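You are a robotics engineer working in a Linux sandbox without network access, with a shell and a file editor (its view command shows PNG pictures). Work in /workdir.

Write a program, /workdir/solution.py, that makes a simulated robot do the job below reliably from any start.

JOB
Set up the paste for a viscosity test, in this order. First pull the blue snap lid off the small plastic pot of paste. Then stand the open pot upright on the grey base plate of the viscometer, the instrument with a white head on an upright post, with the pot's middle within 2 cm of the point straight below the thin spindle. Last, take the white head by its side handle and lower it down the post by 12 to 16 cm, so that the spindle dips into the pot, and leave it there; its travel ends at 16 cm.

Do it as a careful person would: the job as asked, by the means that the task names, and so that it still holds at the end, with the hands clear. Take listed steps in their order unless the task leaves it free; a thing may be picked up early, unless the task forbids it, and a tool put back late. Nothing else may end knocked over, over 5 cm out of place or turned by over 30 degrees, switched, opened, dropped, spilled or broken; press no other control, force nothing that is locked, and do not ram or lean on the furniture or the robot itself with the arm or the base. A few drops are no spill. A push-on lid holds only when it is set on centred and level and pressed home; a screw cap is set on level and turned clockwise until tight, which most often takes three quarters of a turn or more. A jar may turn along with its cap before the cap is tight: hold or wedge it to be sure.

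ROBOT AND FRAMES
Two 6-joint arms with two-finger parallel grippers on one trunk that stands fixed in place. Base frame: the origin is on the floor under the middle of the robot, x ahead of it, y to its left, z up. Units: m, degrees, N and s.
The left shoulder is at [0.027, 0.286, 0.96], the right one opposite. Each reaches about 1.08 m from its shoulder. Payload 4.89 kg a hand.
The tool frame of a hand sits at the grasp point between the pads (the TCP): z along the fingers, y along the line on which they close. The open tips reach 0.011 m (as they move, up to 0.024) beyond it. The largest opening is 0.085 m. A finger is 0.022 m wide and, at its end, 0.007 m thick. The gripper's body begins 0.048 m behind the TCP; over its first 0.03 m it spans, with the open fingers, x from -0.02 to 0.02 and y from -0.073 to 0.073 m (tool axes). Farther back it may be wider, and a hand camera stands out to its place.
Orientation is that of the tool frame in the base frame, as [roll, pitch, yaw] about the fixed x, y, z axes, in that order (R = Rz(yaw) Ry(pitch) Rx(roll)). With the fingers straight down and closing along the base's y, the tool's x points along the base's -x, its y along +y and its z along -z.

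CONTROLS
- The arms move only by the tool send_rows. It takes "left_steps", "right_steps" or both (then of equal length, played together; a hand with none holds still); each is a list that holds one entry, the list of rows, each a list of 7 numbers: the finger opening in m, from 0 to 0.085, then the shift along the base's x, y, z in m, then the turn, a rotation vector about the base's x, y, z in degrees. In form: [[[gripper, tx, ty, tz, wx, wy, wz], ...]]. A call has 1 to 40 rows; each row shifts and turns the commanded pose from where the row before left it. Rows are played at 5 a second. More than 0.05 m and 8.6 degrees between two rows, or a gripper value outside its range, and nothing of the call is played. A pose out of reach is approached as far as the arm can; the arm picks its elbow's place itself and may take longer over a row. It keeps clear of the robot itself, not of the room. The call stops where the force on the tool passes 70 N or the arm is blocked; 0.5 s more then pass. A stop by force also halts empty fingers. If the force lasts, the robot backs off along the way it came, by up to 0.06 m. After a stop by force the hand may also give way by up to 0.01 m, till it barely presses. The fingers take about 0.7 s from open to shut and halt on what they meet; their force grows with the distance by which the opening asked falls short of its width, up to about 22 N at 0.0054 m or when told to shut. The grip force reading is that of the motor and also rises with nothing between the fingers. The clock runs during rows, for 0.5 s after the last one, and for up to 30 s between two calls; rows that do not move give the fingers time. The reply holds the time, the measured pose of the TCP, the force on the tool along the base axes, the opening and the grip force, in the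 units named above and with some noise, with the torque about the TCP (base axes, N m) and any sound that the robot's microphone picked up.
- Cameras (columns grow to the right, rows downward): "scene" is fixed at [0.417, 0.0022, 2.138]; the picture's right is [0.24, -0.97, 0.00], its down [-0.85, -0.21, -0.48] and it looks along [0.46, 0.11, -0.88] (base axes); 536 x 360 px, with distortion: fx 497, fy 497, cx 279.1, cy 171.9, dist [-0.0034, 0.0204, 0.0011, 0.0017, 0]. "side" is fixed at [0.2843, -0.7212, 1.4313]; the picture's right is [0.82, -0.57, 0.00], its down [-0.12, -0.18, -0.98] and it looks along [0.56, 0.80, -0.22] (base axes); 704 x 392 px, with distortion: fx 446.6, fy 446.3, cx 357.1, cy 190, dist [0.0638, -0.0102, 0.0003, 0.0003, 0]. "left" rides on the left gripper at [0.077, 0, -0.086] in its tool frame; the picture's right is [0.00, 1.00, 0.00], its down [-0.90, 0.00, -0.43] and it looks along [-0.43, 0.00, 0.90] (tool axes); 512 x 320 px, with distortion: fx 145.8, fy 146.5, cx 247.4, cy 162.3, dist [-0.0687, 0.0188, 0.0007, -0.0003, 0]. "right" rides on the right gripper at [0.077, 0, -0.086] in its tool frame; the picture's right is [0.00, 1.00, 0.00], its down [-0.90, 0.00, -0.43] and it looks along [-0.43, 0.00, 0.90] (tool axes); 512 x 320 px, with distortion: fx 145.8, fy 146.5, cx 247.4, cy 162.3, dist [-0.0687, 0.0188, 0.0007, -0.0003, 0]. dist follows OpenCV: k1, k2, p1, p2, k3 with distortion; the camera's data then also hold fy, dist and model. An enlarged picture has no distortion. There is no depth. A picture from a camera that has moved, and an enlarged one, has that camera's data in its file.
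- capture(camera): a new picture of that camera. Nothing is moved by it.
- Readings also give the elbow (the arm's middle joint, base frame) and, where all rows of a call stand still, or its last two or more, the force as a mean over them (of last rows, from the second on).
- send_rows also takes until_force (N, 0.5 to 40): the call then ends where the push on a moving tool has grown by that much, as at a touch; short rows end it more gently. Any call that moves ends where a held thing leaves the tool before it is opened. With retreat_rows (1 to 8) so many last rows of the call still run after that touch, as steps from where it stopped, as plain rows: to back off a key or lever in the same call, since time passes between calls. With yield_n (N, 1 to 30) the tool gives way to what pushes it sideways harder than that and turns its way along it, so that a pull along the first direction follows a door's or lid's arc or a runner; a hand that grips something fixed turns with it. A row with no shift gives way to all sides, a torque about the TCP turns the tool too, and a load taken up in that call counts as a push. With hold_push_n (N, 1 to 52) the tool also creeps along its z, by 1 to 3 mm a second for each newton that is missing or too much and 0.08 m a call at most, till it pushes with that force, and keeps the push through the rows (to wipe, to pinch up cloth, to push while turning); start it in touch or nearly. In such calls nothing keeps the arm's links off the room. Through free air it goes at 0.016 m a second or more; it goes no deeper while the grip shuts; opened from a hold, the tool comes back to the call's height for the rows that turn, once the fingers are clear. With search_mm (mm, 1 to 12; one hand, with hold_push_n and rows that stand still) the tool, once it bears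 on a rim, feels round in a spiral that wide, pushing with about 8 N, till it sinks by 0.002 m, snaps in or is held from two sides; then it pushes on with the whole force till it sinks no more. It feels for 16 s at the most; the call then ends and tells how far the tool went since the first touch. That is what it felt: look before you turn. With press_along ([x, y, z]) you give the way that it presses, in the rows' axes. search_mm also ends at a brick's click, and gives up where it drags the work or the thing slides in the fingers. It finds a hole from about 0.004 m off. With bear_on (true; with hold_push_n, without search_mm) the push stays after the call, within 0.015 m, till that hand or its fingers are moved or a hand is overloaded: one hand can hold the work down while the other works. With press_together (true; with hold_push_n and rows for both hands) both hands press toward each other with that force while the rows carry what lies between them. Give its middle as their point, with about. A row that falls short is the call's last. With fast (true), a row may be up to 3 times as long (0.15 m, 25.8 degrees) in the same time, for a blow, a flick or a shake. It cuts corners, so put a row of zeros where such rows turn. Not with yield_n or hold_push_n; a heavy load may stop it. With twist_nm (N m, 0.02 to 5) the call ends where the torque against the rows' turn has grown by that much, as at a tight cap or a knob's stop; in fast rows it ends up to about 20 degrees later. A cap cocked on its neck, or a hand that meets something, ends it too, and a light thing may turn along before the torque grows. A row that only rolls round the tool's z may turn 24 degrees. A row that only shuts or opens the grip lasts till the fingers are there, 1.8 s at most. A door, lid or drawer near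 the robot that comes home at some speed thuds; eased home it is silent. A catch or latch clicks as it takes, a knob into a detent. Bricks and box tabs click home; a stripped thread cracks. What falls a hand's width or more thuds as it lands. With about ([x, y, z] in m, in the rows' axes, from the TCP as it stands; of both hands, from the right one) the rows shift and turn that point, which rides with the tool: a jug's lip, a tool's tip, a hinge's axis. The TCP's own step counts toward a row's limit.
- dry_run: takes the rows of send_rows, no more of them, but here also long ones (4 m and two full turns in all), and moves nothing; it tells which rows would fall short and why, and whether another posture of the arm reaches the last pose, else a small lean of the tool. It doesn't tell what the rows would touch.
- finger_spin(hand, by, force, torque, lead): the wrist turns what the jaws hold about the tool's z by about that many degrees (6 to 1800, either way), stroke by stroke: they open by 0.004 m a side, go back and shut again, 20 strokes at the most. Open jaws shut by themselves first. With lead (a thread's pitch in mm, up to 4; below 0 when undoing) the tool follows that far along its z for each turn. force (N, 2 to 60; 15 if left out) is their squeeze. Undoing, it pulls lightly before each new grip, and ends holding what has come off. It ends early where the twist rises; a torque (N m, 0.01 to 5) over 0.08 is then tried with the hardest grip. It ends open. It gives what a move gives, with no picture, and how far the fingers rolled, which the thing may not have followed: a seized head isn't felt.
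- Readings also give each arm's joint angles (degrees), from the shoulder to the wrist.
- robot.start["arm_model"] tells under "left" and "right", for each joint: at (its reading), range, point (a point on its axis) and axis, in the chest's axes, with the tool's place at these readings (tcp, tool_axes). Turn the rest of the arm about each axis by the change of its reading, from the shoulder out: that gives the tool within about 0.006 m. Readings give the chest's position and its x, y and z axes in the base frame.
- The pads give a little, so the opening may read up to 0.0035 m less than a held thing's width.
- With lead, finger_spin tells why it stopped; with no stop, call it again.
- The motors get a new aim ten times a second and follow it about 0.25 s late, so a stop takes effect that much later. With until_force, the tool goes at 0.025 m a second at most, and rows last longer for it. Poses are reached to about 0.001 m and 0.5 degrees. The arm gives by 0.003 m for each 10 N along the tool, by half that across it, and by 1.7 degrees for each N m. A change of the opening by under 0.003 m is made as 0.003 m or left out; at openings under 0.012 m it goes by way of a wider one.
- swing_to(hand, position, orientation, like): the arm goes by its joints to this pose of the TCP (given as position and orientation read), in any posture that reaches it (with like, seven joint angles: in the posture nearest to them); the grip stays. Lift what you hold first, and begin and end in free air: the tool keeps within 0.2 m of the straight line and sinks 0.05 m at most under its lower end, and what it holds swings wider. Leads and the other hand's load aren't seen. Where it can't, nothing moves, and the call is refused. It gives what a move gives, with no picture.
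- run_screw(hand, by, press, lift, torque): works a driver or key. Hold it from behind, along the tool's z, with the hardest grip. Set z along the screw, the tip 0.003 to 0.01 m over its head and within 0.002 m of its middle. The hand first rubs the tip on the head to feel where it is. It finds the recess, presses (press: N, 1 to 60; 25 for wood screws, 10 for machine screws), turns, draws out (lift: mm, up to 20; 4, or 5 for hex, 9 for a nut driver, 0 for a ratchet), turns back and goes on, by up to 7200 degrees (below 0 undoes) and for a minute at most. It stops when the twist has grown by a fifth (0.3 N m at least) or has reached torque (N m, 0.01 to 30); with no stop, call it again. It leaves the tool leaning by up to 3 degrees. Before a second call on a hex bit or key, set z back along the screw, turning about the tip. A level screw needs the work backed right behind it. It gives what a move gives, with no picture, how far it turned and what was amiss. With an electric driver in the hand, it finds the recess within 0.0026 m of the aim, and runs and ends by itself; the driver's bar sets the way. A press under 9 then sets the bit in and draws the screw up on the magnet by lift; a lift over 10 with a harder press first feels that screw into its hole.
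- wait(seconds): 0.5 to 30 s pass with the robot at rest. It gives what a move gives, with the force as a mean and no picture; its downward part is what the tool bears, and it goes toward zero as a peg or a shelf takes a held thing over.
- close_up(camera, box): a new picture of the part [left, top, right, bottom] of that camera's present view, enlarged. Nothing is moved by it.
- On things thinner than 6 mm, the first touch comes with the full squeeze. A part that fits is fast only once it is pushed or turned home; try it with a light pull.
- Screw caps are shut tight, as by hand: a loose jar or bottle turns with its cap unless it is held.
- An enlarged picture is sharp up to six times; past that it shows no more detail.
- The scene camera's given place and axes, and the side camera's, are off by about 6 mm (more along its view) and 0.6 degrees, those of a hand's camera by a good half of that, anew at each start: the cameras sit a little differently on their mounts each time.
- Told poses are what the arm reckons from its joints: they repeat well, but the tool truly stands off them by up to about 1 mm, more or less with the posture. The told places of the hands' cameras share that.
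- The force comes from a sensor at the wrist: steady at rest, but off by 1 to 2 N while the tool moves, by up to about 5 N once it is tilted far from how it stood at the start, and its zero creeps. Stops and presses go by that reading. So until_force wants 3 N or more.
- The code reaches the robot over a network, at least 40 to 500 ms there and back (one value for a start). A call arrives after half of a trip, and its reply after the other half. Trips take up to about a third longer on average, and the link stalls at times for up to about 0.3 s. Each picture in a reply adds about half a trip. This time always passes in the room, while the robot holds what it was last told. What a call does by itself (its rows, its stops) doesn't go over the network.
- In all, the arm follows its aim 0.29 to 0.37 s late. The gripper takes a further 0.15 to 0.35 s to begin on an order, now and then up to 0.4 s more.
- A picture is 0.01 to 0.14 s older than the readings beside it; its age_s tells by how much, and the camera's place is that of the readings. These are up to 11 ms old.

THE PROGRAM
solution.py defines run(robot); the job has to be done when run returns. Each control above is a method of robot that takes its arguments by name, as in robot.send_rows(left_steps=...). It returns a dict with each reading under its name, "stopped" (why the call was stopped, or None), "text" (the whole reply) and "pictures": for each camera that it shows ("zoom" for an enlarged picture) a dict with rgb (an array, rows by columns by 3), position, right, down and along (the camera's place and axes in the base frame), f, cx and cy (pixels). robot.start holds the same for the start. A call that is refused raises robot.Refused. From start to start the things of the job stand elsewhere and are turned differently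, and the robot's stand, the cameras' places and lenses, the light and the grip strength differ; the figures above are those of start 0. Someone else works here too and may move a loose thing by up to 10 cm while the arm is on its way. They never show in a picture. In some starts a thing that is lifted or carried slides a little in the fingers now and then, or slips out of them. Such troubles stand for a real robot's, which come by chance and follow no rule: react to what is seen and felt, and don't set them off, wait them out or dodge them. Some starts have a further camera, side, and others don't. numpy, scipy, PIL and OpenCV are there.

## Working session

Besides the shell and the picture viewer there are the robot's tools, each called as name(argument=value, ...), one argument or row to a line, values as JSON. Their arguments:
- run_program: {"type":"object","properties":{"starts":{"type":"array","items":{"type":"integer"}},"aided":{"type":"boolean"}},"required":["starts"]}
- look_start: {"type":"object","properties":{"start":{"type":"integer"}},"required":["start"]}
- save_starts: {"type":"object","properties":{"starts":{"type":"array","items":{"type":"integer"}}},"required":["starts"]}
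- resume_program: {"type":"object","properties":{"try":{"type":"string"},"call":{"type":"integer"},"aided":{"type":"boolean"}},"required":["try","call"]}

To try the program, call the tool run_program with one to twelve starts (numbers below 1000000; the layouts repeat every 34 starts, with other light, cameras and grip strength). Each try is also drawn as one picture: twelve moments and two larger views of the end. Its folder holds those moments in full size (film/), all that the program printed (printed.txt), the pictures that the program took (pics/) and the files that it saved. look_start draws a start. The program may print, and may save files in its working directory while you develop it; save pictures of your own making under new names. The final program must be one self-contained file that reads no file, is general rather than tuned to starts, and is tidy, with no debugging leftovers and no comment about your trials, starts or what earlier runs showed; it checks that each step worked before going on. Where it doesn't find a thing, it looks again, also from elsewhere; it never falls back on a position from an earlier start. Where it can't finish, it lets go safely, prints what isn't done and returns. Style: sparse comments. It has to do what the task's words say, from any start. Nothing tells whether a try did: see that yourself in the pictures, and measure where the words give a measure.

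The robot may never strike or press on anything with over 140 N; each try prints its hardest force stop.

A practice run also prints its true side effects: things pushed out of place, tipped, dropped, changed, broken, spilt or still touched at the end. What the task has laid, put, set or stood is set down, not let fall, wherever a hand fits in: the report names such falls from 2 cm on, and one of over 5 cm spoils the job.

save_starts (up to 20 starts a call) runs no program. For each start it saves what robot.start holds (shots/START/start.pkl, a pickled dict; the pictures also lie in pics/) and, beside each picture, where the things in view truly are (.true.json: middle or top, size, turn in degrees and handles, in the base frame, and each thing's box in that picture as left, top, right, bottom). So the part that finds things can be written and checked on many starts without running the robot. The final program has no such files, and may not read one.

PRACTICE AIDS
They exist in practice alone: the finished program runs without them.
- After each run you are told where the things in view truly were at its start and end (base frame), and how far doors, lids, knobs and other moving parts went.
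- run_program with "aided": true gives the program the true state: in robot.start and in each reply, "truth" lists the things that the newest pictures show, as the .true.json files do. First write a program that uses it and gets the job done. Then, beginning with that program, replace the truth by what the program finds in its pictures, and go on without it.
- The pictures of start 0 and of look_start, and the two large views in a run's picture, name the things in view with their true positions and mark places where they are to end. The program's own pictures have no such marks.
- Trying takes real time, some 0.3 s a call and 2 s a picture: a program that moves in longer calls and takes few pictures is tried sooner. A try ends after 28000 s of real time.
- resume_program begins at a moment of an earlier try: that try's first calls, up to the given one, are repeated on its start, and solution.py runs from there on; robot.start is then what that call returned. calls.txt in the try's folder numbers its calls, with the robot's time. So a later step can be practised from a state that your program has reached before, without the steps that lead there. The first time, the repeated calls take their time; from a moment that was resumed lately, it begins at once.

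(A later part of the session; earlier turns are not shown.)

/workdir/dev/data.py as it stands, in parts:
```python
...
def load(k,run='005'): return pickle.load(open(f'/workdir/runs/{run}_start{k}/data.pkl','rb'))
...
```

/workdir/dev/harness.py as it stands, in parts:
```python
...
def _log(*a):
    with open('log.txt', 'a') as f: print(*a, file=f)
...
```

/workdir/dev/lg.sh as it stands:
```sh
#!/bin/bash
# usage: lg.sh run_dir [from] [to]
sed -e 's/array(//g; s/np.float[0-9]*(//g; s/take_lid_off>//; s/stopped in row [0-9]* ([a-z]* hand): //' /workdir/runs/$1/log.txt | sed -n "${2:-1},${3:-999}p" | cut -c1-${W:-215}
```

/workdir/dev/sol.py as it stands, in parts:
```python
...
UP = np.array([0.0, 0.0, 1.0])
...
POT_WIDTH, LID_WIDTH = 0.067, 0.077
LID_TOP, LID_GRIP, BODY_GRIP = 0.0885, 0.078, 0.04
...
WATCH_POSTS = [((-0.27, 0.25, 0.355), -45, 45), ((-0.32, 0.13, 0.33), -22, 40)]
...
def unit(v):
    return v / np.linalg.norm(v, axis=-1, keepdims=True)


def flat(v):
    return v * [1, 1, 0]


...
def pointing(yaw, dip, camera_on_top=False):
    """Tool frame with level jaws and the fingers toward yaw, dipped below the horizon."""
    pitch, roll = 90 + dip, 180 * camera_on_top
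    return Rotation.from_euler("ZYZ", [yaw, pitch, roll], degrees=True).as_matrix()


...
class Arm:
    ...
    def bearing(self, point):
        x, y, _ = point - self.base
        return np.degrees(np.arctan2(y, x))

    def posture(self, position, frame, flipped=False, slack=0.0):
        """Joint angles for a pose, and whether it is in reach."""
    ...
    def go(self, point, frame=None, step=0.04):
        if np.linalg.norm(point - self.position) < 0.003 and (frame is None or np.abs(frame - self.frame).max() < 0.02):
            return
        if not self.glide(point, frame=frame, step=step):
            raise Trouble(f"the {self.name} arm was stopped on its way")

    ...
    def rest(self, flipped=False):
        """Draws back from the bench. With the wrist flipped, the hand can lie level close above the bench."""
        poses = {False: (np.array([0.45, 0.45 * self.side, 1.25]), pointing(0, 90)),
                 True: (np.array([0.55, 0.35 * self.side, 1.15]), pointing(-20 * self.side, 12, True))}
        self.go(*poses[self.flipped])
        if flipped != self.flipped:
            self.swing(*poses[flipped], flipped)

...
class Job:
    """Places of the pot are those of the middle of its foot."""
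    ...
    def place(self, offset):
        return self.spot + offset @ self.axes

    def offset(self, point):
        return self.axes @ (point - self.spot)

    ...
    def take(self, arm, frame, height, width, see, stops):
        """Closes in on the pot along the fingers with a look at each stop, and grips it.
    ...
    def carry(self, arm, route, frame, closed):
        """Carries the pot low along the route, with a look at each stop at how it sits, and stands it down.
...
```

run_program(
  starts=[9,0,3,15],
  aided=true,
)

```text
start 9: the program ran to its end; ended at 151 s after 77 calls; force stops 0; side effects: none; picture: runs/012_start9/film.png
truly, at the start (base frame, m): mixing cup middle [0.995, 0.1, 0.873], turned -51.0 degrees; viscometer base top [0.95, -0.05, 0.846], turned -90.0 degrees; viscometer head middle [0.969, -0.051, 1.282], slid to 0.0 (shut 0.0, open 0.16)
truly, at the end (base frame, m): mixing cup middle [0.945, -0.054, 0.889], turned -79.0 degrees; viscometer base top [0.95, -0.05, 0.846], turned -90.0 degrees; viscometer head middle [0.969, -0.051, 1.135], slid to 0.1473 (shut 0.0, open 0.16); viscometer start button middle [0.868, -0.072, 1.123], slid to -0.0 (shut 0.0, open 0.003); viscometer power button middle [0.868, -0.028, 1.123], slid to -0.0 (shut 0.0, open 0.003); viscometer spindle middle [0.95, -0.05, 0.91], turned to 0.0 degrees (shut 0.0, open 360.0); viscometer speed dial middle [1.08, -0.11, 0.857], turned to 0.0 degrees (shut 0.0, open 160.0); lid middle [0.795, 0.169, 0.835], turned -54.0 degrees; viscometer cord middle [1.148, -0.287, 0.838]
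truly, parts that move: viscometer head slides from 0 (shut) to 160 (open) mm: 0 at the start, 0 to 147.3 on the way, 147.3 at the end; viscometer start button slides from 0 (shut) to 3 (open) mm: -0 at the start, -0 to -0 on the way, -0 at the end; viscometer power button slides from 0 (shut) to 3 (open) mm: -0 at the start, -0 to -0 on the way, -0 at the end; viscometer spindle turns from 0 (shut) to 360 (open) degrees: 0 at the start, 0 to 0 on the way, 0 at the end; viscometer speed dial turns from 0 (shut) to 160 (open) degrees: 0 at the start, 0 to 0 on the way, 0 at the end; third electrical bench drawer slides from 0 (shut) to 360 (open) mm: 0 at the start, 0 to 0 on the way, 0 at the end; fourth electrical bench drawer slides from 0 (shut) to 360 (open) mm: 0 at the start, 0 to 0 on the way, 0 at the end
Done: the pot stands under the spindle and the head is 14.8 cm down.
calls 77 time 150.3

start 0: the program ran to its end; ended at 147 s after 76 calls; force stops 0; side effects: none; picture: runs/012_start0/film.png
truly, at the start (base frame, m): mixing cup middle [0.923, 0.392, 0.873], turned 132.0 degrees; viscometer base top [0.95, 0.0, 0.846], turned -90.0 degrees; viscometer head middle [0.969, -0.001, 1.282], slid to 0.0 (shut 0.0, open 0.16)
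truly, at the end (base frame, m): mixing cup middle [0.947, 0.001, 0.889], turned 52.0 degrees; viscometer base top [0.95, 0.0, 0.846], turned -90.0 degrees; viscometer head middle [0.969, -0.001, 1.135], slid to 0.1476 (shut 0.0, open 0.16); viscometer start button middle [0.868, -0.022, 1.123], slid to -0.0 (shut 0.0, open 0.003); viscometer power button middle [0.868, 0.022, 1.123], slid to -0.0 (shut 0.0, open 0.003); viscometer spindle middle [0.95, 0.0, 0.91], turned to 0.0 degrees (shut 0.0, open 360.0); viscometer speed dial middle [1.08, -0.06, 0.857], turned to 0.0 degrees (shut 0.0, open 160.0); lid middle [0.805, 0.229, 0.835], turned -172.0 degrees; viscometer cord middle [1.148, -0.237, 0.838]
truly, parts that move: viscometer head slides from 0 (shut) to 160 (open) mm: 0 at the start, 0 to 147.6 on the way, 147.6 at the end; viscometer power button slides from 0 (shut) to 3 (open) mm: -0 at the start, -0 to -0 on the way, -0 at the end; viscometer start button slides from 0 (shut) to 3 (open) mm: -0 at the start, -0 to -0 on the way, -0 at the end; viscometer spindle turns from 0 (shut) to 360 (open) degrees: 0 at the start, 0 to 0 on the way, 0 at the end; third electrical bench drawer slides from 0 (shut) to 360 (open) mm: 0 at the start, 0 to 0 on the way, 0 at the end; withstand tester voltage dial turns from 0 (shut) to 230 (open) degrees: 0 at the start, 0 to 0 on the way, 0 at the end; viscometer speed dial turns from 0 (shut) to 160 (open) degrees: 0 at the start, 0 to 0 on the way, 0 at the end
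Done: the pot stands under the spindle and the head is 14.7 cm down.
calls 76 time 146.7

start 3: the program ran to its end; ended at 168 s after 88 calls; force stops 0; side effects: none; picture: runs/012_start3/film.png
truly, at the start (base frame, m): mixing cup middle [1.003, 0.115, 0.873], turned 79.0 degrees; viscometer base top [0.95, -0.15, 0.846], turned -90.0 degrees; viscometer head middle [0.969, -0.151, 1.282], slid to 0.0 (shut 0.0, open 0.16)
truly, at the end (base frame, m): mixing cup middle [0.947, -0.153, 0.889], turned 36.0 degrees; viscometer base top [0.95, -0.15, 0.846], turned -90.0 degrees; viscometer head middle [0.969, -0.151, 1.135], slid to 0.1474 (shut 0.0, open 0.16); viscometer start button middle [0.868, -0.172, 1.123], slid to -0.0 (shut 0.0, open 0.003); viscometer power button middle [0.868, -0.128, 1.123], slid to -0.0 (shut 0.0, open 0.003); viscometer spindle middle [0.95, -0.15, 0.91], turned to 0.0 degrees (shut 0.0, open 360.0); viscometer speed dial middle [1.08, -0.21, 0.857], turned to 0.0 degrees (shut 0.0, open 160.0); lid middle [0.823, 0.103, 0.835], turned 66.0 degrees; viscometer cord middle [1.148, -0.387, 0.838]
truly, parts that move: viscometer head slides from 0 (shut) to 160 (open) mm: 0 at the start, 0 to 147.4 on the way, 147.4 at the end; viscometer start button slides from 0 (shut) to 3 (open) mm: -0 at the start, -0 to -0 on the way, -0 at the end; viscometer power button slides from 0 (shut) to 3 (open) mm: -0 at the start, -0 to -0 on the way, -0 at the end; viscometer spindle turns from 0 (shut) to 360 (open) degrees: 0 at the start, 0 to 0 on the way, 0 at the end; withstand tester voltage dial turns from 0 (shut) to 230 (open) degrees: 0 at the start, 0 to 0 on the way, 0 at the end; third electrical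 bench drawer slides from 0 (shut) to 360 (open) mm: 0 at the start, 0 to 0 on the way, 0 at the end; viscometer speed dial turns from 0 (shut) to 160 (open) degrees: 0 at the start, 0 to 0 on the way, 0 at the end; fourth electrical bench drawer slides from 0 (shut) to 360 (open) mm: 0 at the start, 0 to 0 on the way, 0 at the end
Done: the pot stands under the spindle and the head is 14.8 cm down.
calls 88 time 167.5

start 15: the program ran to its end; ended at 162 s after 72 calls; force stops 0; side effects: none; picture: runs/012_start15/film.png
truly, at the start (base frame, m): mixing cup middle [0.75, -0.002, 0.873], turned -171.0 degrees; viscometer base top [0.95, -0.05, 0.846], turned -90.0 degrees; viscometer head middle [0.969, -0.051, 1.282], slid to 0.0 (shut 0.0, open 0.16)
truly, at the end (base frame, m): mixing cup middle [0.949, -0.05, 0.889], turned 172.0 degrees; viscometer base top [0.95, -0.05, 0.846], turned -90.0 degrees; viscometer head middle [0.969, -0.051, 1.135], slid to 0.1474 (shut 0.0, open 0.16); viscometer start button middle [0.868, -0.072, 1.123], slid to -0.0 (shut 0.0, open 0.003); viscometer power button middle [0.868, -0.028, 1.123], slid to -0.0 (shut 0.0, open 0.003); viscometer spindle middle [0.95, -0.05, 0.91], turned to 0.0 degrees (shut 0.0, open 360.0); viscometer speed dial middle [1.08, -0.11, 0.857], turned to 0.0 degrees (shut 0.0, open 160.0); lid middle [0.822, 0.213, 0.835], turned 81.0 degrees; viscometer cord middle [1.148, -0.287, 0.838]
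truly, parts that move: viscometer head slides from 0 (shut) to 160 (open) mm: 0 at the start, 0 to 147.4 on the way, 147.4 at the end; viscometer start button slides from 0 (shut) to 3 (open) mm: -0 at the start, -0 to -0 on the way, -0 at the end; viscometer power button slides from 0 (shut) to 3 (open) mm: -0 at the start, -0 to -0 on the way, -0 at the end; viscometer spindle turns from 0 (shut) to 360 (open) degrees: 0 at the start, 0 to 0 on the way, 0 at the end; third electrical bench drawer slides from 0 (shut) to 360 (open) mm: 0 at the start, 0 to 0 on the way, 0 at the end; viscometer speed dial turns from 0 (shut) to 160 (open) degrees: 0 at the start, 0 to 0 on the way, 0 at the end; fourth electrical bench drawer slides from 0 (shut) to 360 (open) mm: 0 at the start, 0 to 0 on the way, 0 at the end
Done: the pot stands under the spindle and the head is 14.8 cm down.
calls 72 time 160.5
```

```bash
cd /workdir && for r in 012_start9 012_start0 012_start15; do W=210 dev/lg.sh $r | grep -A1 HOOK; done; W=210 dev/lg.sh 012_start3 | grep -A22 HOOK; python dev/ev.py 012 | sed 's/[0-9]*:lidtilt[0-9]* //g'
```

```text
   HOOK cut at row 1 of 7
44 t84.2 pull_lid>lay_lid_aside l [0.8245, 0.2036, 0.8605] F [-1.1, 0.2, -1.1] g 0.0663 cup=[0.719, 0.099, 0.873]/0 lid=[0.795, 0.169, 0.835]/0  ['heard: thud']
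   HOOK cut at row 1 of 7
43 t81.7 pull_lid>lay_lid_aside l [0.8208, 0.2544, 0.8595] F [0.4, -0.1, -1.0] g 0.0664 cup=[0.716, 0.148, 0.873]/0 lid=[0.805, 0.229, 0.835]/180  
   HOOK cut at row 1 of 7
39 t86.9 pull_lid>lay_lid_aside l [0.8244, 0.205, 0.8586] F [0.2, -0.1, 0.2] g 0.0662 cup=[0.717, 0.103, 0.873]/0 lid=[0.822, 0.213, 0.835]/180  
   HOOK cut at row 1 of 7
43 t80.9 pull_lid>lay_lid_aside l [0.826, 0.1032, 0.8594] F [-0.3, 0.6, 0.3] g 0.0664 cup=[0.718, 0.001, 0.873]/0 lid=[0.732, 0.014, 0.917]/12  
44 t82.9 lay_lid_aside>release>fingers l [0.8259, 0.1031, 0.8594] F [-0.3, 0.5, 0.4] g 0.0852 cup=[0.718, 0.001, 0.873]/0 lid=[0.732, 0.014, 0.917]/12  
45 t84.6 pull_lid>lay_lid_aside>release l [0.8257, 0.1033, 0.8894] F [0.0, 1.2, 0.2] g 0.0852 cup=[0.718, 0.001, 0.873]/0 lid=[0.732, 0.014, 0.917]/12  
46 t86.6 pull_lid>lay_lid_aside l [0.8258, 0.1032, 1.0398] F [0.7, 0.9, -0.4] g 0.0852 cup=[0.718, 0.001, 0.873]/0 lid=[0.732, 0.014, 0.917]/12  
47 t88.2 pull_lid>grip>fingers r [0.7186, 0.0018, 0.8705] F [-3.8, -0.4, 2.1] g 0.0676 cup=[0.718, 0.001, 0.873]/0 lid=[0.732, 0.014, 0.917]/12  
48 pull_lid>look capture right cup=[0.718, 0.001, 0.873]/0 lid=[0.732, 0.014, 0.917]/12
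49 t90.7 pull_lid>take l [0.7185, 0.0019, 0.9606] F [0.2, 0.4, -0.5] g 0.0852 cup=[0.718, 0.001, 0.873]/0 lid=[0.732, 0.014, 0.917]/12  
50 take>see_closed_pot>look close_up left cup=[0.718, 0.001, 0.873]/0 lid=[0.732, 0.014, 0.917]/12
       find_lids -> [[0.7315, 0.0141, 0.9248]), [0.7314, 0.0138, 0.9241]), [0.7312, 0.0132, 0.9225])]
51 t93.8 pull_lid>take l [0.7319, 0.0144, 0.9229] F [0.1, 1.0, -0.1] g 0.0852 cup=[0.718, 0.001, 0.873]/0 lid=[0.732, 0.014, 0.917]/12  
52 t95.8 take>grip>fingers l [0.732, 0.0144, 0.9232] F [0.5, 0.8, 0.6] g 0.0784 cup=[0.718, 0.001, 0.873]/0 lid=[0.731, 0.014, 0.917]/13  
53 t98.0 pull_lid>lay_lid_aside l [0.7325, 0.0141, 0.9422] F [-0.3, 1.3, -0.5] g 0.0784 cup=[0.718, 0.001, 0.873]/0 lid=[0.732, 0.014, 0.937]/13  
54 t99.9 pull_lid>lay_lid_aside l [0.7394, 0.0206, 0.9506] F [0.1, -0.1, -0.1] g 0.0784 cup=[0.718, 0.001, 0.873]/0 lid=[0.739, 0.02, 0.945]/13  
55 t102.5 pull_lid>lay_lid_aside l [0.8252, 0.1033, 0.8594] F [0.6, 0.9, 0.5] g 0.0784 cup=[0.718, 0.001, 0.873]/0 lid=[0.825, 0.103, 0.854]/12  
56 t104.3 pull_lid>lay_lid_aside>set_down l [0.825, 0.1032, 0.8483] F [0.6, -0.2, 0.4] g 0.0784 cup=[0.718, 0.001, 0.873]/0 lid=[0.825, 0.103, 0.843]/12 STOP the force on the tool changed by as much as was aske
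57 t106.4 lay_lid_aside>release>fingers l [0.825, 0.1033, 0.8483] F [0.6, 0.2, 0.4] g 0.0852 cup=[0.718, 0.001, 0.873]/0 lid=[0.823, 0.103, 0.835]/0  
58 t108.0 pull_lid>lay_lid_aside>release l [0.8249, 0.1032, 0.8786] F [0.6, 0.1, -0.3] g 0.0852 cup=[0.718, 0.001, 0.873]/0 lid=[0.823, 0.103, 0.835]/0  
59 t110.2 pull_lid>lay_lid_aside l [0.8249, 0.1033, 1.0395] F [0.3, 0.6, 0.0] g 0.0852 cup=[0.718, 0.001, 0.873]/0 lid=[0.823, 0.103, 0.835]/0  
60 t111.8 pull_lid>grip>fingers r [0.7187, 0.0018, 0.8705] F [-3.8, -0.1, 2.2] g 0.0676 cup=[0.718, 0.001, 0.873]/0 lid=[0.823, 0.103, 0.835]/0  
61 t115.7 stand_pot>go_to_post l [0.6807, 0.099, 1.201] F [0.4, 0.3, 0.0] g 0.0852 cup=[0.718, 0.001, 0.873]/0 lid=[0.823, 0.103, 0.835]/0  
62 t118.9 stand_pot>carry r [0.8099, -0.1514, 0.8844] F [-2.7, -0.6, 0.2] g 0.0676 cup=[0.809, -0.152, 0.887]/0 lid=[0.823, 0.103, 0.835]/0  
63 carry>pot_in_hand>look capture right cup=[0.809, -0.152, 0.887]/0 lid=[0.823, 0.103, 0.835]/0
012_start0 76 20:slidel-16 22:slidel-16 24:slidel-17 26:slidel-16 76:lidtilt180
012_start15 72 72:lidtilt180
012_start3 88 56:lidtilt12
012_start9 77 
```

```bash
cd /workdir && cat > dev/hook_all.py <<'EOF'

# test hooks: no fixed cameras; a wrong first place; the first watch post is blind; the pot is moved before the head goes down
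Job.fixed_views = lambda self: iter(())
_flags = set()
def _once(k):
    if k in _flags: return False
    _flags.add(k); return True
_search = Job.search_closed_pot
def _s(self):
    foot = _search(self)
    if _once('shift'):
        foot = foot + 0.08 * unit(flat(self.left.base - foot) + [0, 0.3, 0]); _log('   HOOK shifted estimate', foot)
    return foot
Job.search_closed_pot = _s
_see = Job.see_open_pot
def _so(self, arm):
    if arm is self.left and np.linalg.norm(self.offset(arm.position) - WATCH_POSTS[0][0]) < 0.02: return None
    if arm is self.right and _once('blind right'): return None
    return _see(self, arm)
Job.see_open_pot = _so
_th = Job.take_handle
def _t(self, travel):
    if _once('move'):
        _log('   HOOK moves the pot')
        keep = self.pot.copy(); r = self.right
        r.rest(flipped=True); frame = pointing(r.bearing(self.spot), 12, True)
        self.take(r, frame, BODY_GRIP, POT_WIDTH, self.see_open_pot, (0.18, 0.09))
        self.carry(r, [self.place(np.array([0.03, 0.05, 0]))], frame, False)
        r.go(r.position - 0.1 * r.ahead + 0.05 * UP); r.rest(); self.pot = keep
        _log('   HOOK done')
    return _th(self, travel)
Job.take_handle = _t
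EOF
cat dev/sol.py dev/harness.py dev/hook_all.py > solution.py
```

```text
(no output)
```

run_program(
  starts=[9,20,28,25],
  aided=true,
)

```text
start 9: the program ran to its end; ended at 214 s after 116 calls; force stops 0; side effects: none; picture: runs/013_start9/film.png
truly, at the start (base frame, m): mixing cup middle [0.995, 0.1, 0.873], turned -51.0 degrees; viscometer base top [0.95, -0.05, 0.846], turned -90.0 degrees; viscometer head middle [0.969, -0.051, 1.282], slid to 0.0 (shut 0.0, open 0.16)
truly, at the end (base frame, m): mixing cup middle [1.013, -0.004, 0.889], turned -78.0 degrees; viscometer base top [0.95, -0.05, 0.846], turned -90.0 degrees; viscometer head middle [0.969, -0.051, 1.282], slid to 0.0 (shut 0.0, open 0.16); viscometer spindle middle [0.95, -0.05, 1.057], turned to 0.0 degrees (shut 0.0, open 360.0); viscometer speed dial middle [1.08, -0.11, 0.857], turned to 0.0 degrees (shut 0.0, open 160.0); lid middle [0.824, 0.203, 0.835], turned -56.0 degrees; viscometer power button middle [0.868, -0.028, 1.271], slid to -0.0 (shut 0.0, open 0.003); viscometer start button middle [0.868, -0.072, 1.271], slid to -0.0 (shut 0.0, open 0.003); third electrical bench drawer middle [0.782, 0.125, 0.659], slid to 0.0 (shut 0.0, open 0.36); fourth electrical bench drawer middle [0.782, -0.325, 0.659], slid to 0.0 (shut 0.0, open 0.36); viscometer cord middle [1.148, -0.287, 0.838]
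truly, parts that move: viscometer head slides from 0 (shut) to 160 (open) mm: 0 at the start, 0 to 0 on the way, 0 at the end; viscometer start button slides from 0 (shut) to 3 (open) mm: -0 at the start, -0 to -0 on the way, -0 at the end; viscometer power button slides from 0 (shut) to 3 (open) mm: -0 at the start, -0 to -0 on the way, -0 at the end; viscometer spindle turns from 0 (shut) to 360 (open) degrees: 0 at the start, 0 to 0 on the way, 0 at the end; third electrical bench drawer slides from 0 (shut) to 360 (open) mm: 0 at the start, 0 to 0 on the way, 0 at the end; viscometer speed dial turns from 0 (shut) to 160 (open) degrees: 0 at the start, 0 to 0 on the way, 0 at the end; fourth electrical bench drawer slides from 0 (shut) to 360 (open) mm: 0 at the start, 0 to 0 on the way, 0 at the end
Not done: stand the pot under the spindle, lower the head (the pot does not stand under the spindle).
calls 116 time 210.5

start 20: the program ran to its end; ended at 272 s after 138 calls; force stops 0; side effects: none; picture: runs/013_start20/film.png
truly, at the start (base frame, m): mixing cup middle [0.889, 0.558, 0.873], turned -20.0 degrees; viscometer base top [0.95, -0.05, 0.846], turned -90.0 degrees; viscometer head middle [0.969, -0.051, 1.282], slid to 0.0 (shut 0.0, open 0.16)
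truly, at the end (base frame, m): mixing cup middle [0.952, -0.048, 0.889], turned -150.0 degrees; viscometer base top [0.95, -0.05, 0.846], turned -90.0 degrees; viscometer head middle [0.969, -0.051, 1.134], slid to 0.148 (shut 0.0, open 0.16); viscometer start button middle [0.868, -0.072, 1.123], slid to -0.0 (shut 0.0, open 0.003); viscometer power button middle [0.868, -0.028, 1.123], slid to -0.0 (shut 0.0, open 0.003); viscometer spindle middle [0.95, -0.05, 0.909], turned to 0.0 degrees (shut 0.0, open 360.0); viscometer speed dial middle [1.08, -0.11, 0.857], turned to 0.0 degrees (shut 0.0, open 160.0); viscometer cord middle [1.148, -0.287, 0.838]; lid middle [0.82, 0.205, 0.835], turned -125.0 degrees
truly, parts that move: viscometer head slides from 0 (shut) to 160 (open) mm: 0 at the start, 0 to 148 on the way, 148 at the end; viscometer start button slides from 0 (shut) to 3 (open) mm: -0 at the start, -0 to -0 on the way, -0 at the end; viscometer power button slides from 0 (shut) to 3 (open) mm: -0 at the start, -0 to -0 on the way, -0 at the end; viscometer spindle turns from 0 (shut) to 360 (open) degrees: 0 at the start, 0 to 0 on the way, 0 at the end; withstand tester voltage dial turns from 0 (shut) to 230 (open) degrees: 0 at the start, 0 to 0 on the way, 0 at the end; withstand tester stop button slides from 0 (shut) to 3 (open) mm: -0 at the start, -0 to -0 on the way, -0 at the end; withstand tester start button slides from 0 (shut) to 3 (open) mm: -0 at the start, -0 to -0 on the way, -0 at the end; third electrical bench drawer slides from 0 (shut) to 360 (open) mm: 0 at the start, 0 to 0 on the way, 0 at the end
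Done: the pot stands under the spindle and the head is 14.8 cm down.
calls 138 time 272.1

start 28: the program ran to its end; ended at 312 s after 148 calls; force stops 0; side effects: none; picture: runs/013_start28/film.png
truly, at the start (base frame, m): mixing cup middle [0.767, -0.214, 0.873], turned -99.0 degrees; viscometer base top [0.95, -0.1, 0.846], turned -90.0 degrees; viscometer head middle [0.969, -0.101, 1.282], slid to 0.0 (shut 0.0, open 0.16)
truly, at the end (base frame, m): mixing cup middle [0.954, -0.099, 0.889], turned -105.0 degrees; viscometer base top [0.95, -0.1, 0.846], turned -90.0 degrees; viscometer head middle [0.969, -0.101, 1.134], slid to 0.1479 (shut 0.0, open 0.16); viscometer start button middle [0.868, -0.122, 1.123], slid to -0.0 (shut 0.0, open 0.003); viscometer power button middle [0.868, -0.078, 1.123], slid to -0.0 (shut 0.0, open 0.003); viscometer spindle middle [0.95, -0.1, 0.909], turned to 0.0 degrees (shut 0.0, open 360.0); viscometer speed dial middle [1.08, -0.16, 0.857], turned to 0.0 degrees (shut 0.0, open 160.0); lid middle [0.821, 0.155, 0.835], turned -79.0 degrees; viscometer cord middle [1.148, -0.337, 0.838]
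truly, parts that move: viscometer head slides from 0 (shut) to 160 (open) mm: 0 at the start, 0 to 147.9 on the way, 147.9 at the end; viscometer start button slides from 0 (shut) to 3 (open) mm: -0 at the start, -0 to -0 on the way, -0 at the end; viscometer power button slides from 0 (shut) to 3 (open) mm: -0 at the start, -0 to -0 on the way, -0 at the end; viscometer spindle turns from 0 (shut) to 360 (open) degrees: 0 at the start, 0 to 0 on the way, 0 at the end; third electrical bench drawer slides from 0 (shut) to 360 (open) mm: 0 at the start, 0 to 0 on the way, 0 at the end; fourth electrical bench drawer slides from 0 (shut) to 360 (open) mm: 0 at the start, 0 to 0 on the way, 0 at the end; viscometer speed dial turns from 0 (shut) to 160 (open) degrees: 0 at the start, 0 to 0 on the way, 0 at the end
Done: the pot stands under the spindle and the head is 14.8 cm down.
calls 148 time 311.9

start 25: the program ran to its end; ended at 247 s after 134 calls; force stops 0; side effects: none; picture: runs/013_start25/film.png
truly, at the start (base frame, m): mixing cup middle [1.049, 0.288, 0.873], turned 159.0 degrees; viscometer base top [0.95, -0.1, 0.846], turned -90.0 degrees; viscometer head middle [0.969, -0.101, 1.282], slid to 0.0 (shut 0.0, open 0.16)
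truly, at the end (base frame, m): mixing cup middle [0.953, -0.099, 0.889], turned 79.0 degrees; viscometer base top [0.95, -0.1, 0.846], turned -90.0 degrees; viscometer head middle [0.969, -0.101, 1.135], slid to 0.1466 (shut 0.0, open 0.16); viscometer start button middle [0.868, -0.122, 1.124], slid to -0.0 (shut 0.0, open 0.003); viscometer power button middle [0.868, -0.078, 1.124], slid to -0.0 (shut 0.0, open 0.003); viscometer spindle middle [0.95, -0.1, 0.911], turned to 0.0 degrees (shut 0.0, open 360.0); viscometer speed dial middle [1.08, -0.16, 0.857], turned to 0.0 degrees (shut 0.0, open 160.0); viscometer cord middle [1.148, -0.337, 0.838]; lid middle [0.824, 0.153, 0.835], turned 98.0 degrees
truly, parts that move: viscometer head slides from 0 (shut) to 160 (open) mm: 0 at the start, 0 to 146.6 on the way, 146.6 at the end; viscometer start button slides from 0 (shut) to 3 (open) mm: -0 at the start, -0 to -0 on the way, -0 at the end; viscometer power button slides from 0 (shut) to 3 (open) mm: -0 at the start, -0 to -0 on the way, -0 at the end; viscometer spindle turns from 0 (shut) to 360 (open) degrees: 0 at the start, 0 to 0 on the way, 0 at the end; third electrical bench drawer slides from 0 (shut) to 360 (open) mm: 0 at the start, 0 to 0 on the way, 0 at the end; viscometer speed dial turns from 0 (shut) to 160 (open) degrees: 0 at the start, 0 to 0 on the way, 0 at the end
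Done: the pot stands under the spindle and the head is 14.7 cm down.
calls 134 time 246.4
```

```bash
cd /workdir && W=200 dev/lg.sh 013_start9 | sed -n '/HOOK moves/,$p' | grep -v fit_pot; python dev/ev.py 013
```

```text
   HOOK moves the pot
77 t148.2 lower_head>rest>swing r [0.5503, -0.3497, 1.15] F [0.7, -3.0, -1.5] g 0.0853 cup=[0.949, -0.052, 0.889]/0 lid=[0.824, 0.203, 0.835]/0  
78 t151.5 lower_head>take r [0.7807, -0.1168, 0.9265] F [0.6, -2.7, -1.6] g 0.0853 cup=[0.949, -0.052, 0.889]/0 lid=[0.824, 0.203, 0.835]/0  
79 take>see_open_pot>look close_up right cup=[0.949, -0.052, 0.889]/0 lid=[0.824, 0.203, 0.835]/0
80 t153.9 lower_head>take r [0.8673, -0.0858, 0.9049] F [0.5, -3.0, -2.0] g 0.0853 cup=[1.013, -0.004, 0.889]/0 lid=[0.824, 0.203, 0.835]/0  
81 take>see_open_pot>look close_up right cup=[1.013, -0.004, 0.889]/0 lid=[0.824, 0.203, 0.835]/0
82 take>see_open_pot>look close_up right cup=[1.013, -0.004, 0.889]/0 lid=[0.824, 0.203, 0.835]/0
83 t157.2 lower_head>take r [0.7859, -0.119, 0.9244] F [0.7, -2.6, -2.8] g 0.0853 cup=[1.013, -0.004, 0.889]/0 lid=[0.824, 0.203, 0.835]/0  
84 t159.1 lower_head>carry r [0.7553, -0.1174, 0.939] F [0.9, -2.3, -2.4] g 0.0853 cup=[1.013, -0.004, 0.889]/0 lid=[0.824, 0.203, 0.835]/0  
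85 t160.8 carry>release>fingers r [0.7554, -0.1174, 0.9389] F [0.8, -2.7, -2.1] g 0.0853 cup=[1.013, -0.004, 0.889]/0 lid=[0.824, 0.203, 0.835]/0  
86 t163.1 lower_head>carry>release r [0.656, -0.1588, 0.9605] F [0.9, -2.4, -2.4] g 0.0853 cup=[1.013, -0.004, 0.889]/0 lid=[0.824, 0.203, 0.835]/0  
87 t165.2 lower_head r [0.5654, -0.1958, 1.03] F [0.6, -2.6, -2.0] g 0.0853 cup=[1.013, -0.004, 0.889]/0 lid=[0.824, 0.203, 0.835]/0  
88 t167.4 lower_head>rest r [0.5496, -0.3502, 1.1505] F [0.5, -3.1, -2.1] g 0.0853 cup=[1.013, -0.004, 0.889]/0 lid=[0.824, 0.203, 0.835]/0  
89 t171.0 lower_head>rest>swing r [0.4501, -0.4499, 1.2503] F [-0.6, 0.1, 0.0] g 0.0853 cup=[1.013, -0.004, 0.889]/0 lid=[0.824, 0.203, 0.835]/0  
   HOOK done
90 t174.7 lower_head>take_handle r [0.843, -0.2686, 1.3087] F [0.9, -3.0, -2.4] g 0.0405 cup=[1.013, -0.004, 0.889]/0 lid=[0.824, 0.203, 0.835]/0  
91 t176.8 lower_head>take_handle r [0.9577, -0.1728, 1.2885] F [0.7, -2.7, -1.8] g 0.0405 cup=[1.013, -0.004, 0.889]/0 lid=[0.824, 0.203, 0.835]/0  
92 t180.0 lower_head>take_handle r [0.9943, -0.1417, 1.2812] F [0.4, -3.1, -1.8] g 0.0405 cup=[1.013, -0.004, 0.889]/0 lid=[0.824, 0.203, 0.835]/0  
93 t182.3 take_handle>grip>fingers r [0.9933, -0.1405, 1.2812] F [-2.6, -1.0, -1.8] g 0.0136 cup=[1.013, -0.004, 0.889]/0 lid=[0.824, 0.203, 0.835]/0  
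94 t184.4 pot_in_place>watch_open_pot>go_to_post l [0.63, 0.078, 1.1762] F [-0.6, -1.1, -1.3] g 0.0853 cup=[1.013, -0.004, 0.889]/0 lid=[0.824, 0.203, 0.835]/0  
95 watch_open_pot>see_open_pot>look close_up left cup=[1.013, -0.004, 0.889]/0 lid=[0.824, 0.203, 0.835]/0
96 watch_open_pot>see_open_pot>look close_up left cup=[1.013, -0.004, 0.889]/0 lid=[0.824, 0.203, 0.835]/0
97 t187.4 lower_head r [0.9933, -0.1405, 1.2813] F [-2.3, -0.1, -2.1] g 0.0136 cup=[1.013, -0.004, 0.889]/0 lid=[0.824, 0.203, 0.835]/0  
98 t189.6 lower_head>release>fingers r [0.9945, -0.1417, 1.2816] F [0.8, -3.0, -2.6] g 0.0405 cup=[1.013, -0.004, 0.889]/0 lid=[0.824, 0.203, 0.835]/0  
99 t192.1 lower_head>release r [0.889, -0.2317, 1.3012] F [0.7, -2.8, -2.4] g 0.0405 cup=[1.013, -0.004, 0.889]/0 lid=[0.824, 0.203, 0.835]/0  
100 t194.2 lower_head>head_travel>go_to_post l [0.6799, 0.1976, 1.2012] F [-1.1, 0.5, -1.2] g 0.0853 cup=[1.013, -0.004, 0.889]/0 lid=[0.824, 0.203, 0.835]/0  
101 lower_head>head_travel>look close_up left cup=[1.013, -0.004, 0.889]/0 lid=[0.824, 0.203, 0.835]/0
102 lower_head>head_travel>look close_up left cup=[1.013, -0.004, 0.889]/0 lid=[0.824, 0.203, 0.835]/0
       travel -> 0.0005309390094809796
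103 t196.9 pot_in_place>watch_open_pot>go_to_post l [0.6302, 0.0782, 1.1758] F [-2.1, -0.9, -1.2] g 0.0853 cup=[1.013, -0.004, 0.889]/0 lid=[0.824, 0.203, 0.835]/0  
104 watch_open_pot>see_open_pot>look close_up left cup=[1.013, -0.004, 0.889]/0 lid=[0.824, 0.203, 0.835]/0
105 t199.4 stand_pot>go_to_post l [0.6799, 0.1971, 1.2008] F [-1.4, -0.4, -1.3] g 0.0853 cup=[1.013, -0.004, 0.889]/0 lid=[0.824, 0.203, 0.835]/0  
106 t203.3 stand_pot>rest r [0.4504, -0.4504, 1.25] F [0.4, 0.5, -0.8] g 0.0853 cup=[1.013, -0.004, 0.889]/0 lid=[0.824, 0.203, 0.835]/0  
107 t206.8 stand_pot>rest>swing r [0.5498, -0.3496, 1.1501] F [0.7, -2.8, -1.5] g 0.0853 cup=[1.013, -0.004, 0.889]/0 lid=[0.824, 0.203, 0.835]/0  
108 t210.5 stand_pot>take r [0.8482, -0.074, 0.9253] F [0.4, -3.1, -2.0] g 0.0853 cup=[1.013, -0.004, 0.889]/0 lid=[0.824, 0.203, 0.835]/0  
109 take>see_open_pot>look close_up right cup=[1.013, -0.004, 0.889]/0 lid=[0.824, 0.203, 0.835]/0
110 take>see_open_pot>look close_up right cup=[1.013, -0.004, 0.889]/0 lid=[0.824, 0.203, 0.835]/0
111 take>see_open_pot>look close_up right cup=[1.013, -0.004, 0.889]/0 lid=[0.824, 0.203, 0.835]/0
112 take>see_open_pot>look close_up right cup=[1.013, -0.004, 0.889]/0 lid=[0.824, 0.203, 0.835]/0
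113 take>see_open_pot>look close_up right cup=[1.013, -0.004, 0.889]/0 lid=[0.824, 0.203, 0.835]/0
114 take>see_open_pot>look close_up right cup=[1.013, -0.004, 0.889]/0 lid=[0.824, 0.203, 0.835]/0
115 take>see_open_pot>look close_up right cup=[1.013, -0.004, 0.889]/0 lid=[0.824, 0.203, 0.835]/0
116 take>see_open_pot>look close_up right cup=[1.013, -0.004, 0.889]/0 lid=[0.824, 0.203, 0.835]/0
013_start20 138 
013_start25 134 51:slider-15 53:slider-15 55:slider-15 57:slider-15 59:slider-14 75:moved[ 0.069 -0.039  0.   ] 79:slider-52
013_start28 148 51:slider-14 53:slider-14 55:slider-14 57:slider-15 59:slider-14
013_start9 116 64:slider-6 80:moved[0.064 0.048 0.   ] 84:slider-53
```

View /workdir/runs/013_start9/film.png

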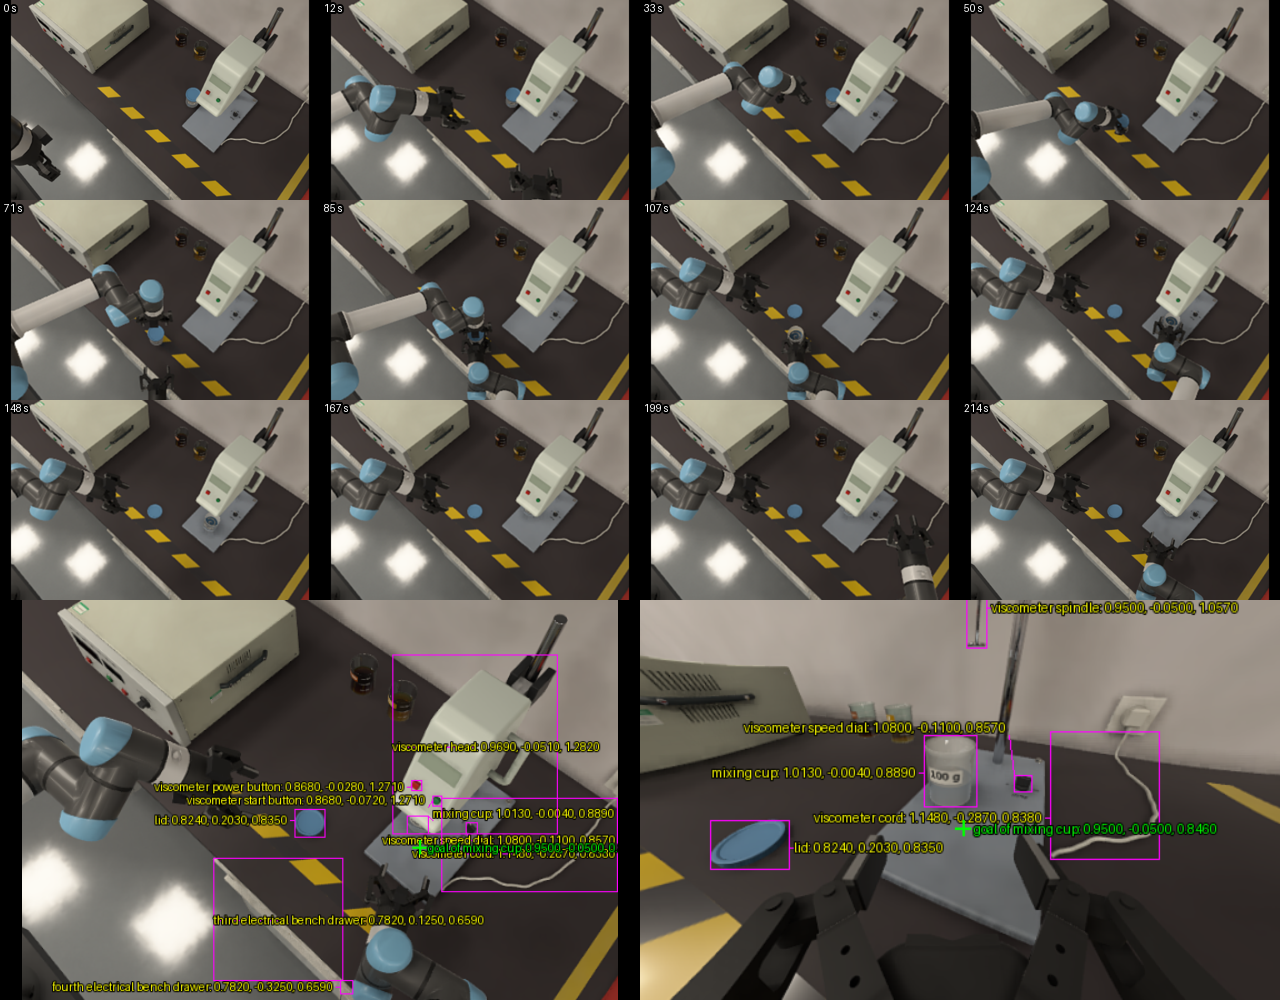

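```bash
cd /workdir && cat > dev/t_reach.py <<'EOF'
import sys,numpy as np
sys.path.insert(0,'dev'); import sol
class A(sol.Arm):
    def __init__(s,side): s.side=side
r=A(-1)
def maxreach(a,z,dip,flipped,top,dyaw=0,b=24):
    best=0
    for d in np.arange(0.85,1.15,0.002):
        p=a.base*[1,1,0]+d*np.array([np.cos(np.radians(b)),np.sin(np.radians(b)),0])+z*sol.UP
        if a.posture(p,sol.pointing(b+dyaw,dip,top),flipped)[1]: best=d
    return round(best,3)
for dip in (0,6,12,20,30,40,50,60):
    print(dip,[maxreach(r,0.886,dip,True,True,dy) for dy in (-10,0,10)],[maxreach(r,0.886,dip,False,False,dy) for dy in (-10,0,10)],[maxreach(r,0.915,dip,False,False,dy) for dy in (0,)])
EOF
python dev/t_reach.py; W=200 dev/lg.sh 013_start9 | sed -n '/^109 /,/^110 /p'
```

```text
0 [np.float64(1.05), np.float64(1.054), np.float64(1.05)] [np.float64(1.032), np.float64(1.036), np.float64(1.032)] [np.float64(1.042)]
6 [np.float64(1.038), np.float64(1.042), np.float64(1.036)] [np.float64(1.046), np.float64(1.05), np.float64(1.046)] [np.float64(1.056)]
12 [np.float64(1.022), np.float64(1.026), np.float64(1.02)] [np.float64(1.056), np.float64(1.062), np.float64(1.058)] [np.float64(1.066)]
20 [np.float64(0.996), np.float64(1.0), np.float64(0.994)] [np.float64(1.066), np.float64(1.07), np.float64(1.068)] [np.float64(1.072)]
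30 [np.float64(0.958), np.float64(0.962), np.float64(0.956)] [np.float64(1.068), np.float64(1.072), np.float64(1.07)] [np.float64(1.072)]
40 [np.float64(0.916), np.float64(0.92), np.float64(0.914)] [np.float64(1.058), np.float64(1.062), np.float64(1.062)] [np.float64(1.062)]
50 [np.float64(0.872), np.float64(0.874), np.float64(0.87)] [np.float64(1.04), np.float64(1.044), np.float64(1.042)] [np.float64(1.042)]
60 [0, 0, 0] [np.float64(1.014), np.float64(1.016), np.float64(1.014)] [np.float64(1.012)]
109 take>see_open_pot>look close_up right cup=[1.013, -0.004, 0.889]/0 lid=[0.824, 0.203, 0.835]/0
       fit_pot -> ([ 1.011 , -0.0027,  0.8462]), [0., 0., 0.]), 0.7935673927345089))
       fit_pot -> ([1.027 , 0.0023, 0.8342]), [0., 0., 0.]), 0.35259549644240734))
       fit_pot -> ([ 1.011 , -0.0027,  0.8462]), [0., 0., 0.]), 0.7934973916793834))
110 take>see_open_pot>look close_up right cup=[1.013, -0.004, 0.889]/0 lid=[0.824, 0.203, 0.835]/0
```

```bash
cd /workdir && python - <<'EOF'
import pickle
D=pickle.load(open('runs/013_start9/data.pkl','rb'))
for k,t in D[-1]['T'].items(): print(k,{a:b for a,b in t.items() if a not in ('name','box')})
EOF
W=200 dev/lg.sh 013_start25 | sed -n '/^9[0-9] /,/^118 /p' | grep -v fit_pot | grep -E " r \[" | head -24
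```

```text
mixing cup {'centre': [1.013, -0.004, 0.889], 'size': [0.07, 0.07, 0.085], 'yaw': -78.0, 'tilt': 0, 'foot_top_z': [0.846, 0.931]}
viscometer base {'top': [0.95, -0.05, 0.846], 'size': [0.04, 0.04], 'yaw': -90.0}
viscometer head {'centre': [0.969, -0.051, 1.282], 'handles': [[1.0, -0.135, 1.29]], 'moves': 'slides', 'axis': [0.0, 0.0, -1.0], 'now': 0.0, 'shut_open': [0.0, 0.16]}
viscometer start button {'centre': [0.868, -0.072, 1.271], 'handles': [[0.863, -0.072, 1.272]], 'moves': 'slides', 'axis': [0.96, 0.0, -0.29], 'now': -0.0, 'shut_open': [0.0, 0.003]}
viscometer power button {'centre': [0.868, -0.028, 1.271], 'handles': [[0.863, -0.028, 1.272]], 'moves': 'slides', 'axis': [0.96, 0.0, -0.29], 'now': -0.0, 'shut_open': [0.0, 0.003]}
viscometer spindle {'centre': [0.95, -0.05, 1.057], 'moves': 'turns', 'axis': [0.0, 0.0, 1.0], 'pivot': [0.95, -0.05, 1.03], 'now': 0.0, 'shut_open': [0.0, 360.0]}
lid {'centre': [0.824, 0.203, 0.835], 'size': [0.078, 0.078, 0.01], 'yaw': -56.0, 'tilt': 0, 'foot_top_z': [0.83, 0.84]}
third electrical bench drawer {'centre': [0.782, 0.125, 0.659], 'handles': [[0.601, 0.125, 0.748]], 'moves': 'slides', 'axis': [-1.0, 0.0, 0.0], 'now': 0.0, 'shut_open': [0.0, 0.36]}
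viscometer speed dial {'centre': [1.08, -0.11, 0.857], 'handles': [[1.08, -0.11, 0.863]], 'moves': 'turns', 'axis': [0.0, 0.0, -1.0], 'pivot': [1.08, -0.11, 0.846], 'now': 0.0, 'shut_open': [0.0, 160.0]}
beaker {'centre': [1.25, 0.257, 0.879], 'size': [0.08, 0.078, 0.097], 'yaw': -90.0, 'tilt': 0, 'foot_top_z': [0.83, 0.927]}
viscometer cord {'centre': [1.148, -0.287, 0.838], 'corners': [[1.374, -0.33, 0.872], [1.374, -0.33, 0.864], [0.91, -0.153, 0.839], [0.91, -0.153, 0.839]], 'top_z': 0.9}
fourth electrical bench drawer {'centre': [0.782, -0.325, 0.659], 'handles': [[0.601, -0.325, 0.748]], 'moves': 'slides', 'axis': [-1.0, 0.0, 0.0], 'now': 0.0, 'shut_open': [0.0, 0.36]}
92 t165.9 lower_head r [0.9947, -0.1888, 1.2814] F [-3.8, 2.3, 0.6] g 0.0136 cup=[1.022, -0.138, 0.889]/0 lid=[0.824, 0.153, 0.835]/0  
93 t167.8 lower_head>release>fingers r [0.9954, -0.1902, 1.2812] F [-1.7, 0.0, 0.3] g 0.04 cup=[1.022, -0.138, 0.889]/0 lid=[0.824, 0.153, 0.835]/0  
94 t170.1 lower_head>release r [0.89, -0.2795, 1.3002] F [-1.6, 0.0, 0.2] g 0.04 cup=[1.022, -0.138, 0.889]/0 lid=[0.824, 0.153, 0.835]/0  
101 t180.1 stand_pot>rest r [0.4496, -0.4501, 1.2503] F [-1.1, 1.1, -1.0] g 0.0851 cup=[1.022, -0.138, 0.889]/0 lid=[0.824, 0.153, 0.835]/0  
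102 t183.5 stand_pot>rest>swing r [0.5503, -0.3497, 1.1502] F [-1.9, 0.3, 0.7] g 0.0851 cup=[1.022, -0.138, 0.889]/0 lid=[0.824, 0.153, 0.835]/0  
103 t186.8 stand_pot>take r [0.8455, -0.1852, 0.9255] F [-1.4, -0.5, 0.1] g 0.0851 cup=[1.022, -0.138, 0.889]/0 lid=[0.824, 0.153, 0.835]/0  
105 t188.8 stand_pot>take r [0.9369, -0.1623, 0.9031] F [-2.0, -1.2, 0.6] g 0.0851 cup=[1.022, -0.138, 0.889]/0 lid=[0.824, 0.153, 0.835]/0  
107 t193.9 stand_pot>take r [1.0217, -0.1368, 0.8869] F [-2.2, -0.9, 0.0] g 0.0851 cup=[1.022, -0.138, 0.889]/0 lid=[0.824, 0.153, 0.835]/0  
108 t196.0 take>grip>fingers r [1.0216, -0.1369, 0.887] F [-2.3, -0.9, 0.4] g 0.0672 cup=[1.022, -0.137, 0.889]/0 lid=[0.824, 0.153, 0.835]/0  
109 t198.2 stand_pot>carry r [0.9523, -0.0991, 0.9001] F [-1.5, -0.9, -1.2] g 0.0672 cup=[0.953, -0.099, 0.902]/0 lid=[0.824, 0.153, 0.835]/0  
111 t200.5 stand_pot>carry>set_down r [0.9528, -0.0994, 0.8872] F [-1.2, -1.1, 0.8] g 0.0672 cup=[0.953, -0.099, 0.889]/0 lid=[0.824, 0.153, 0.835]/0 STOP the force on the tool changed by as much as w
112 t202.4 carry>release>fingers r [0.9527, -0.0994, 0.8872] F [-1.2, -0.9, 0.3] g 0.0851 cup=[0.953, -0.099, 0.889]/0 lid=[0.824, 0.153, 0.835]/0  
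113 t204.6 stand_pot>carry>release r [0.8504, -0.1355, 0.9096] F [-2.2, -0.5, 0.7] g 0.0851 cup=[0.953, -0.099, 0.889]/0 lid=[0.824, 0.153, 0.835]/0  
```

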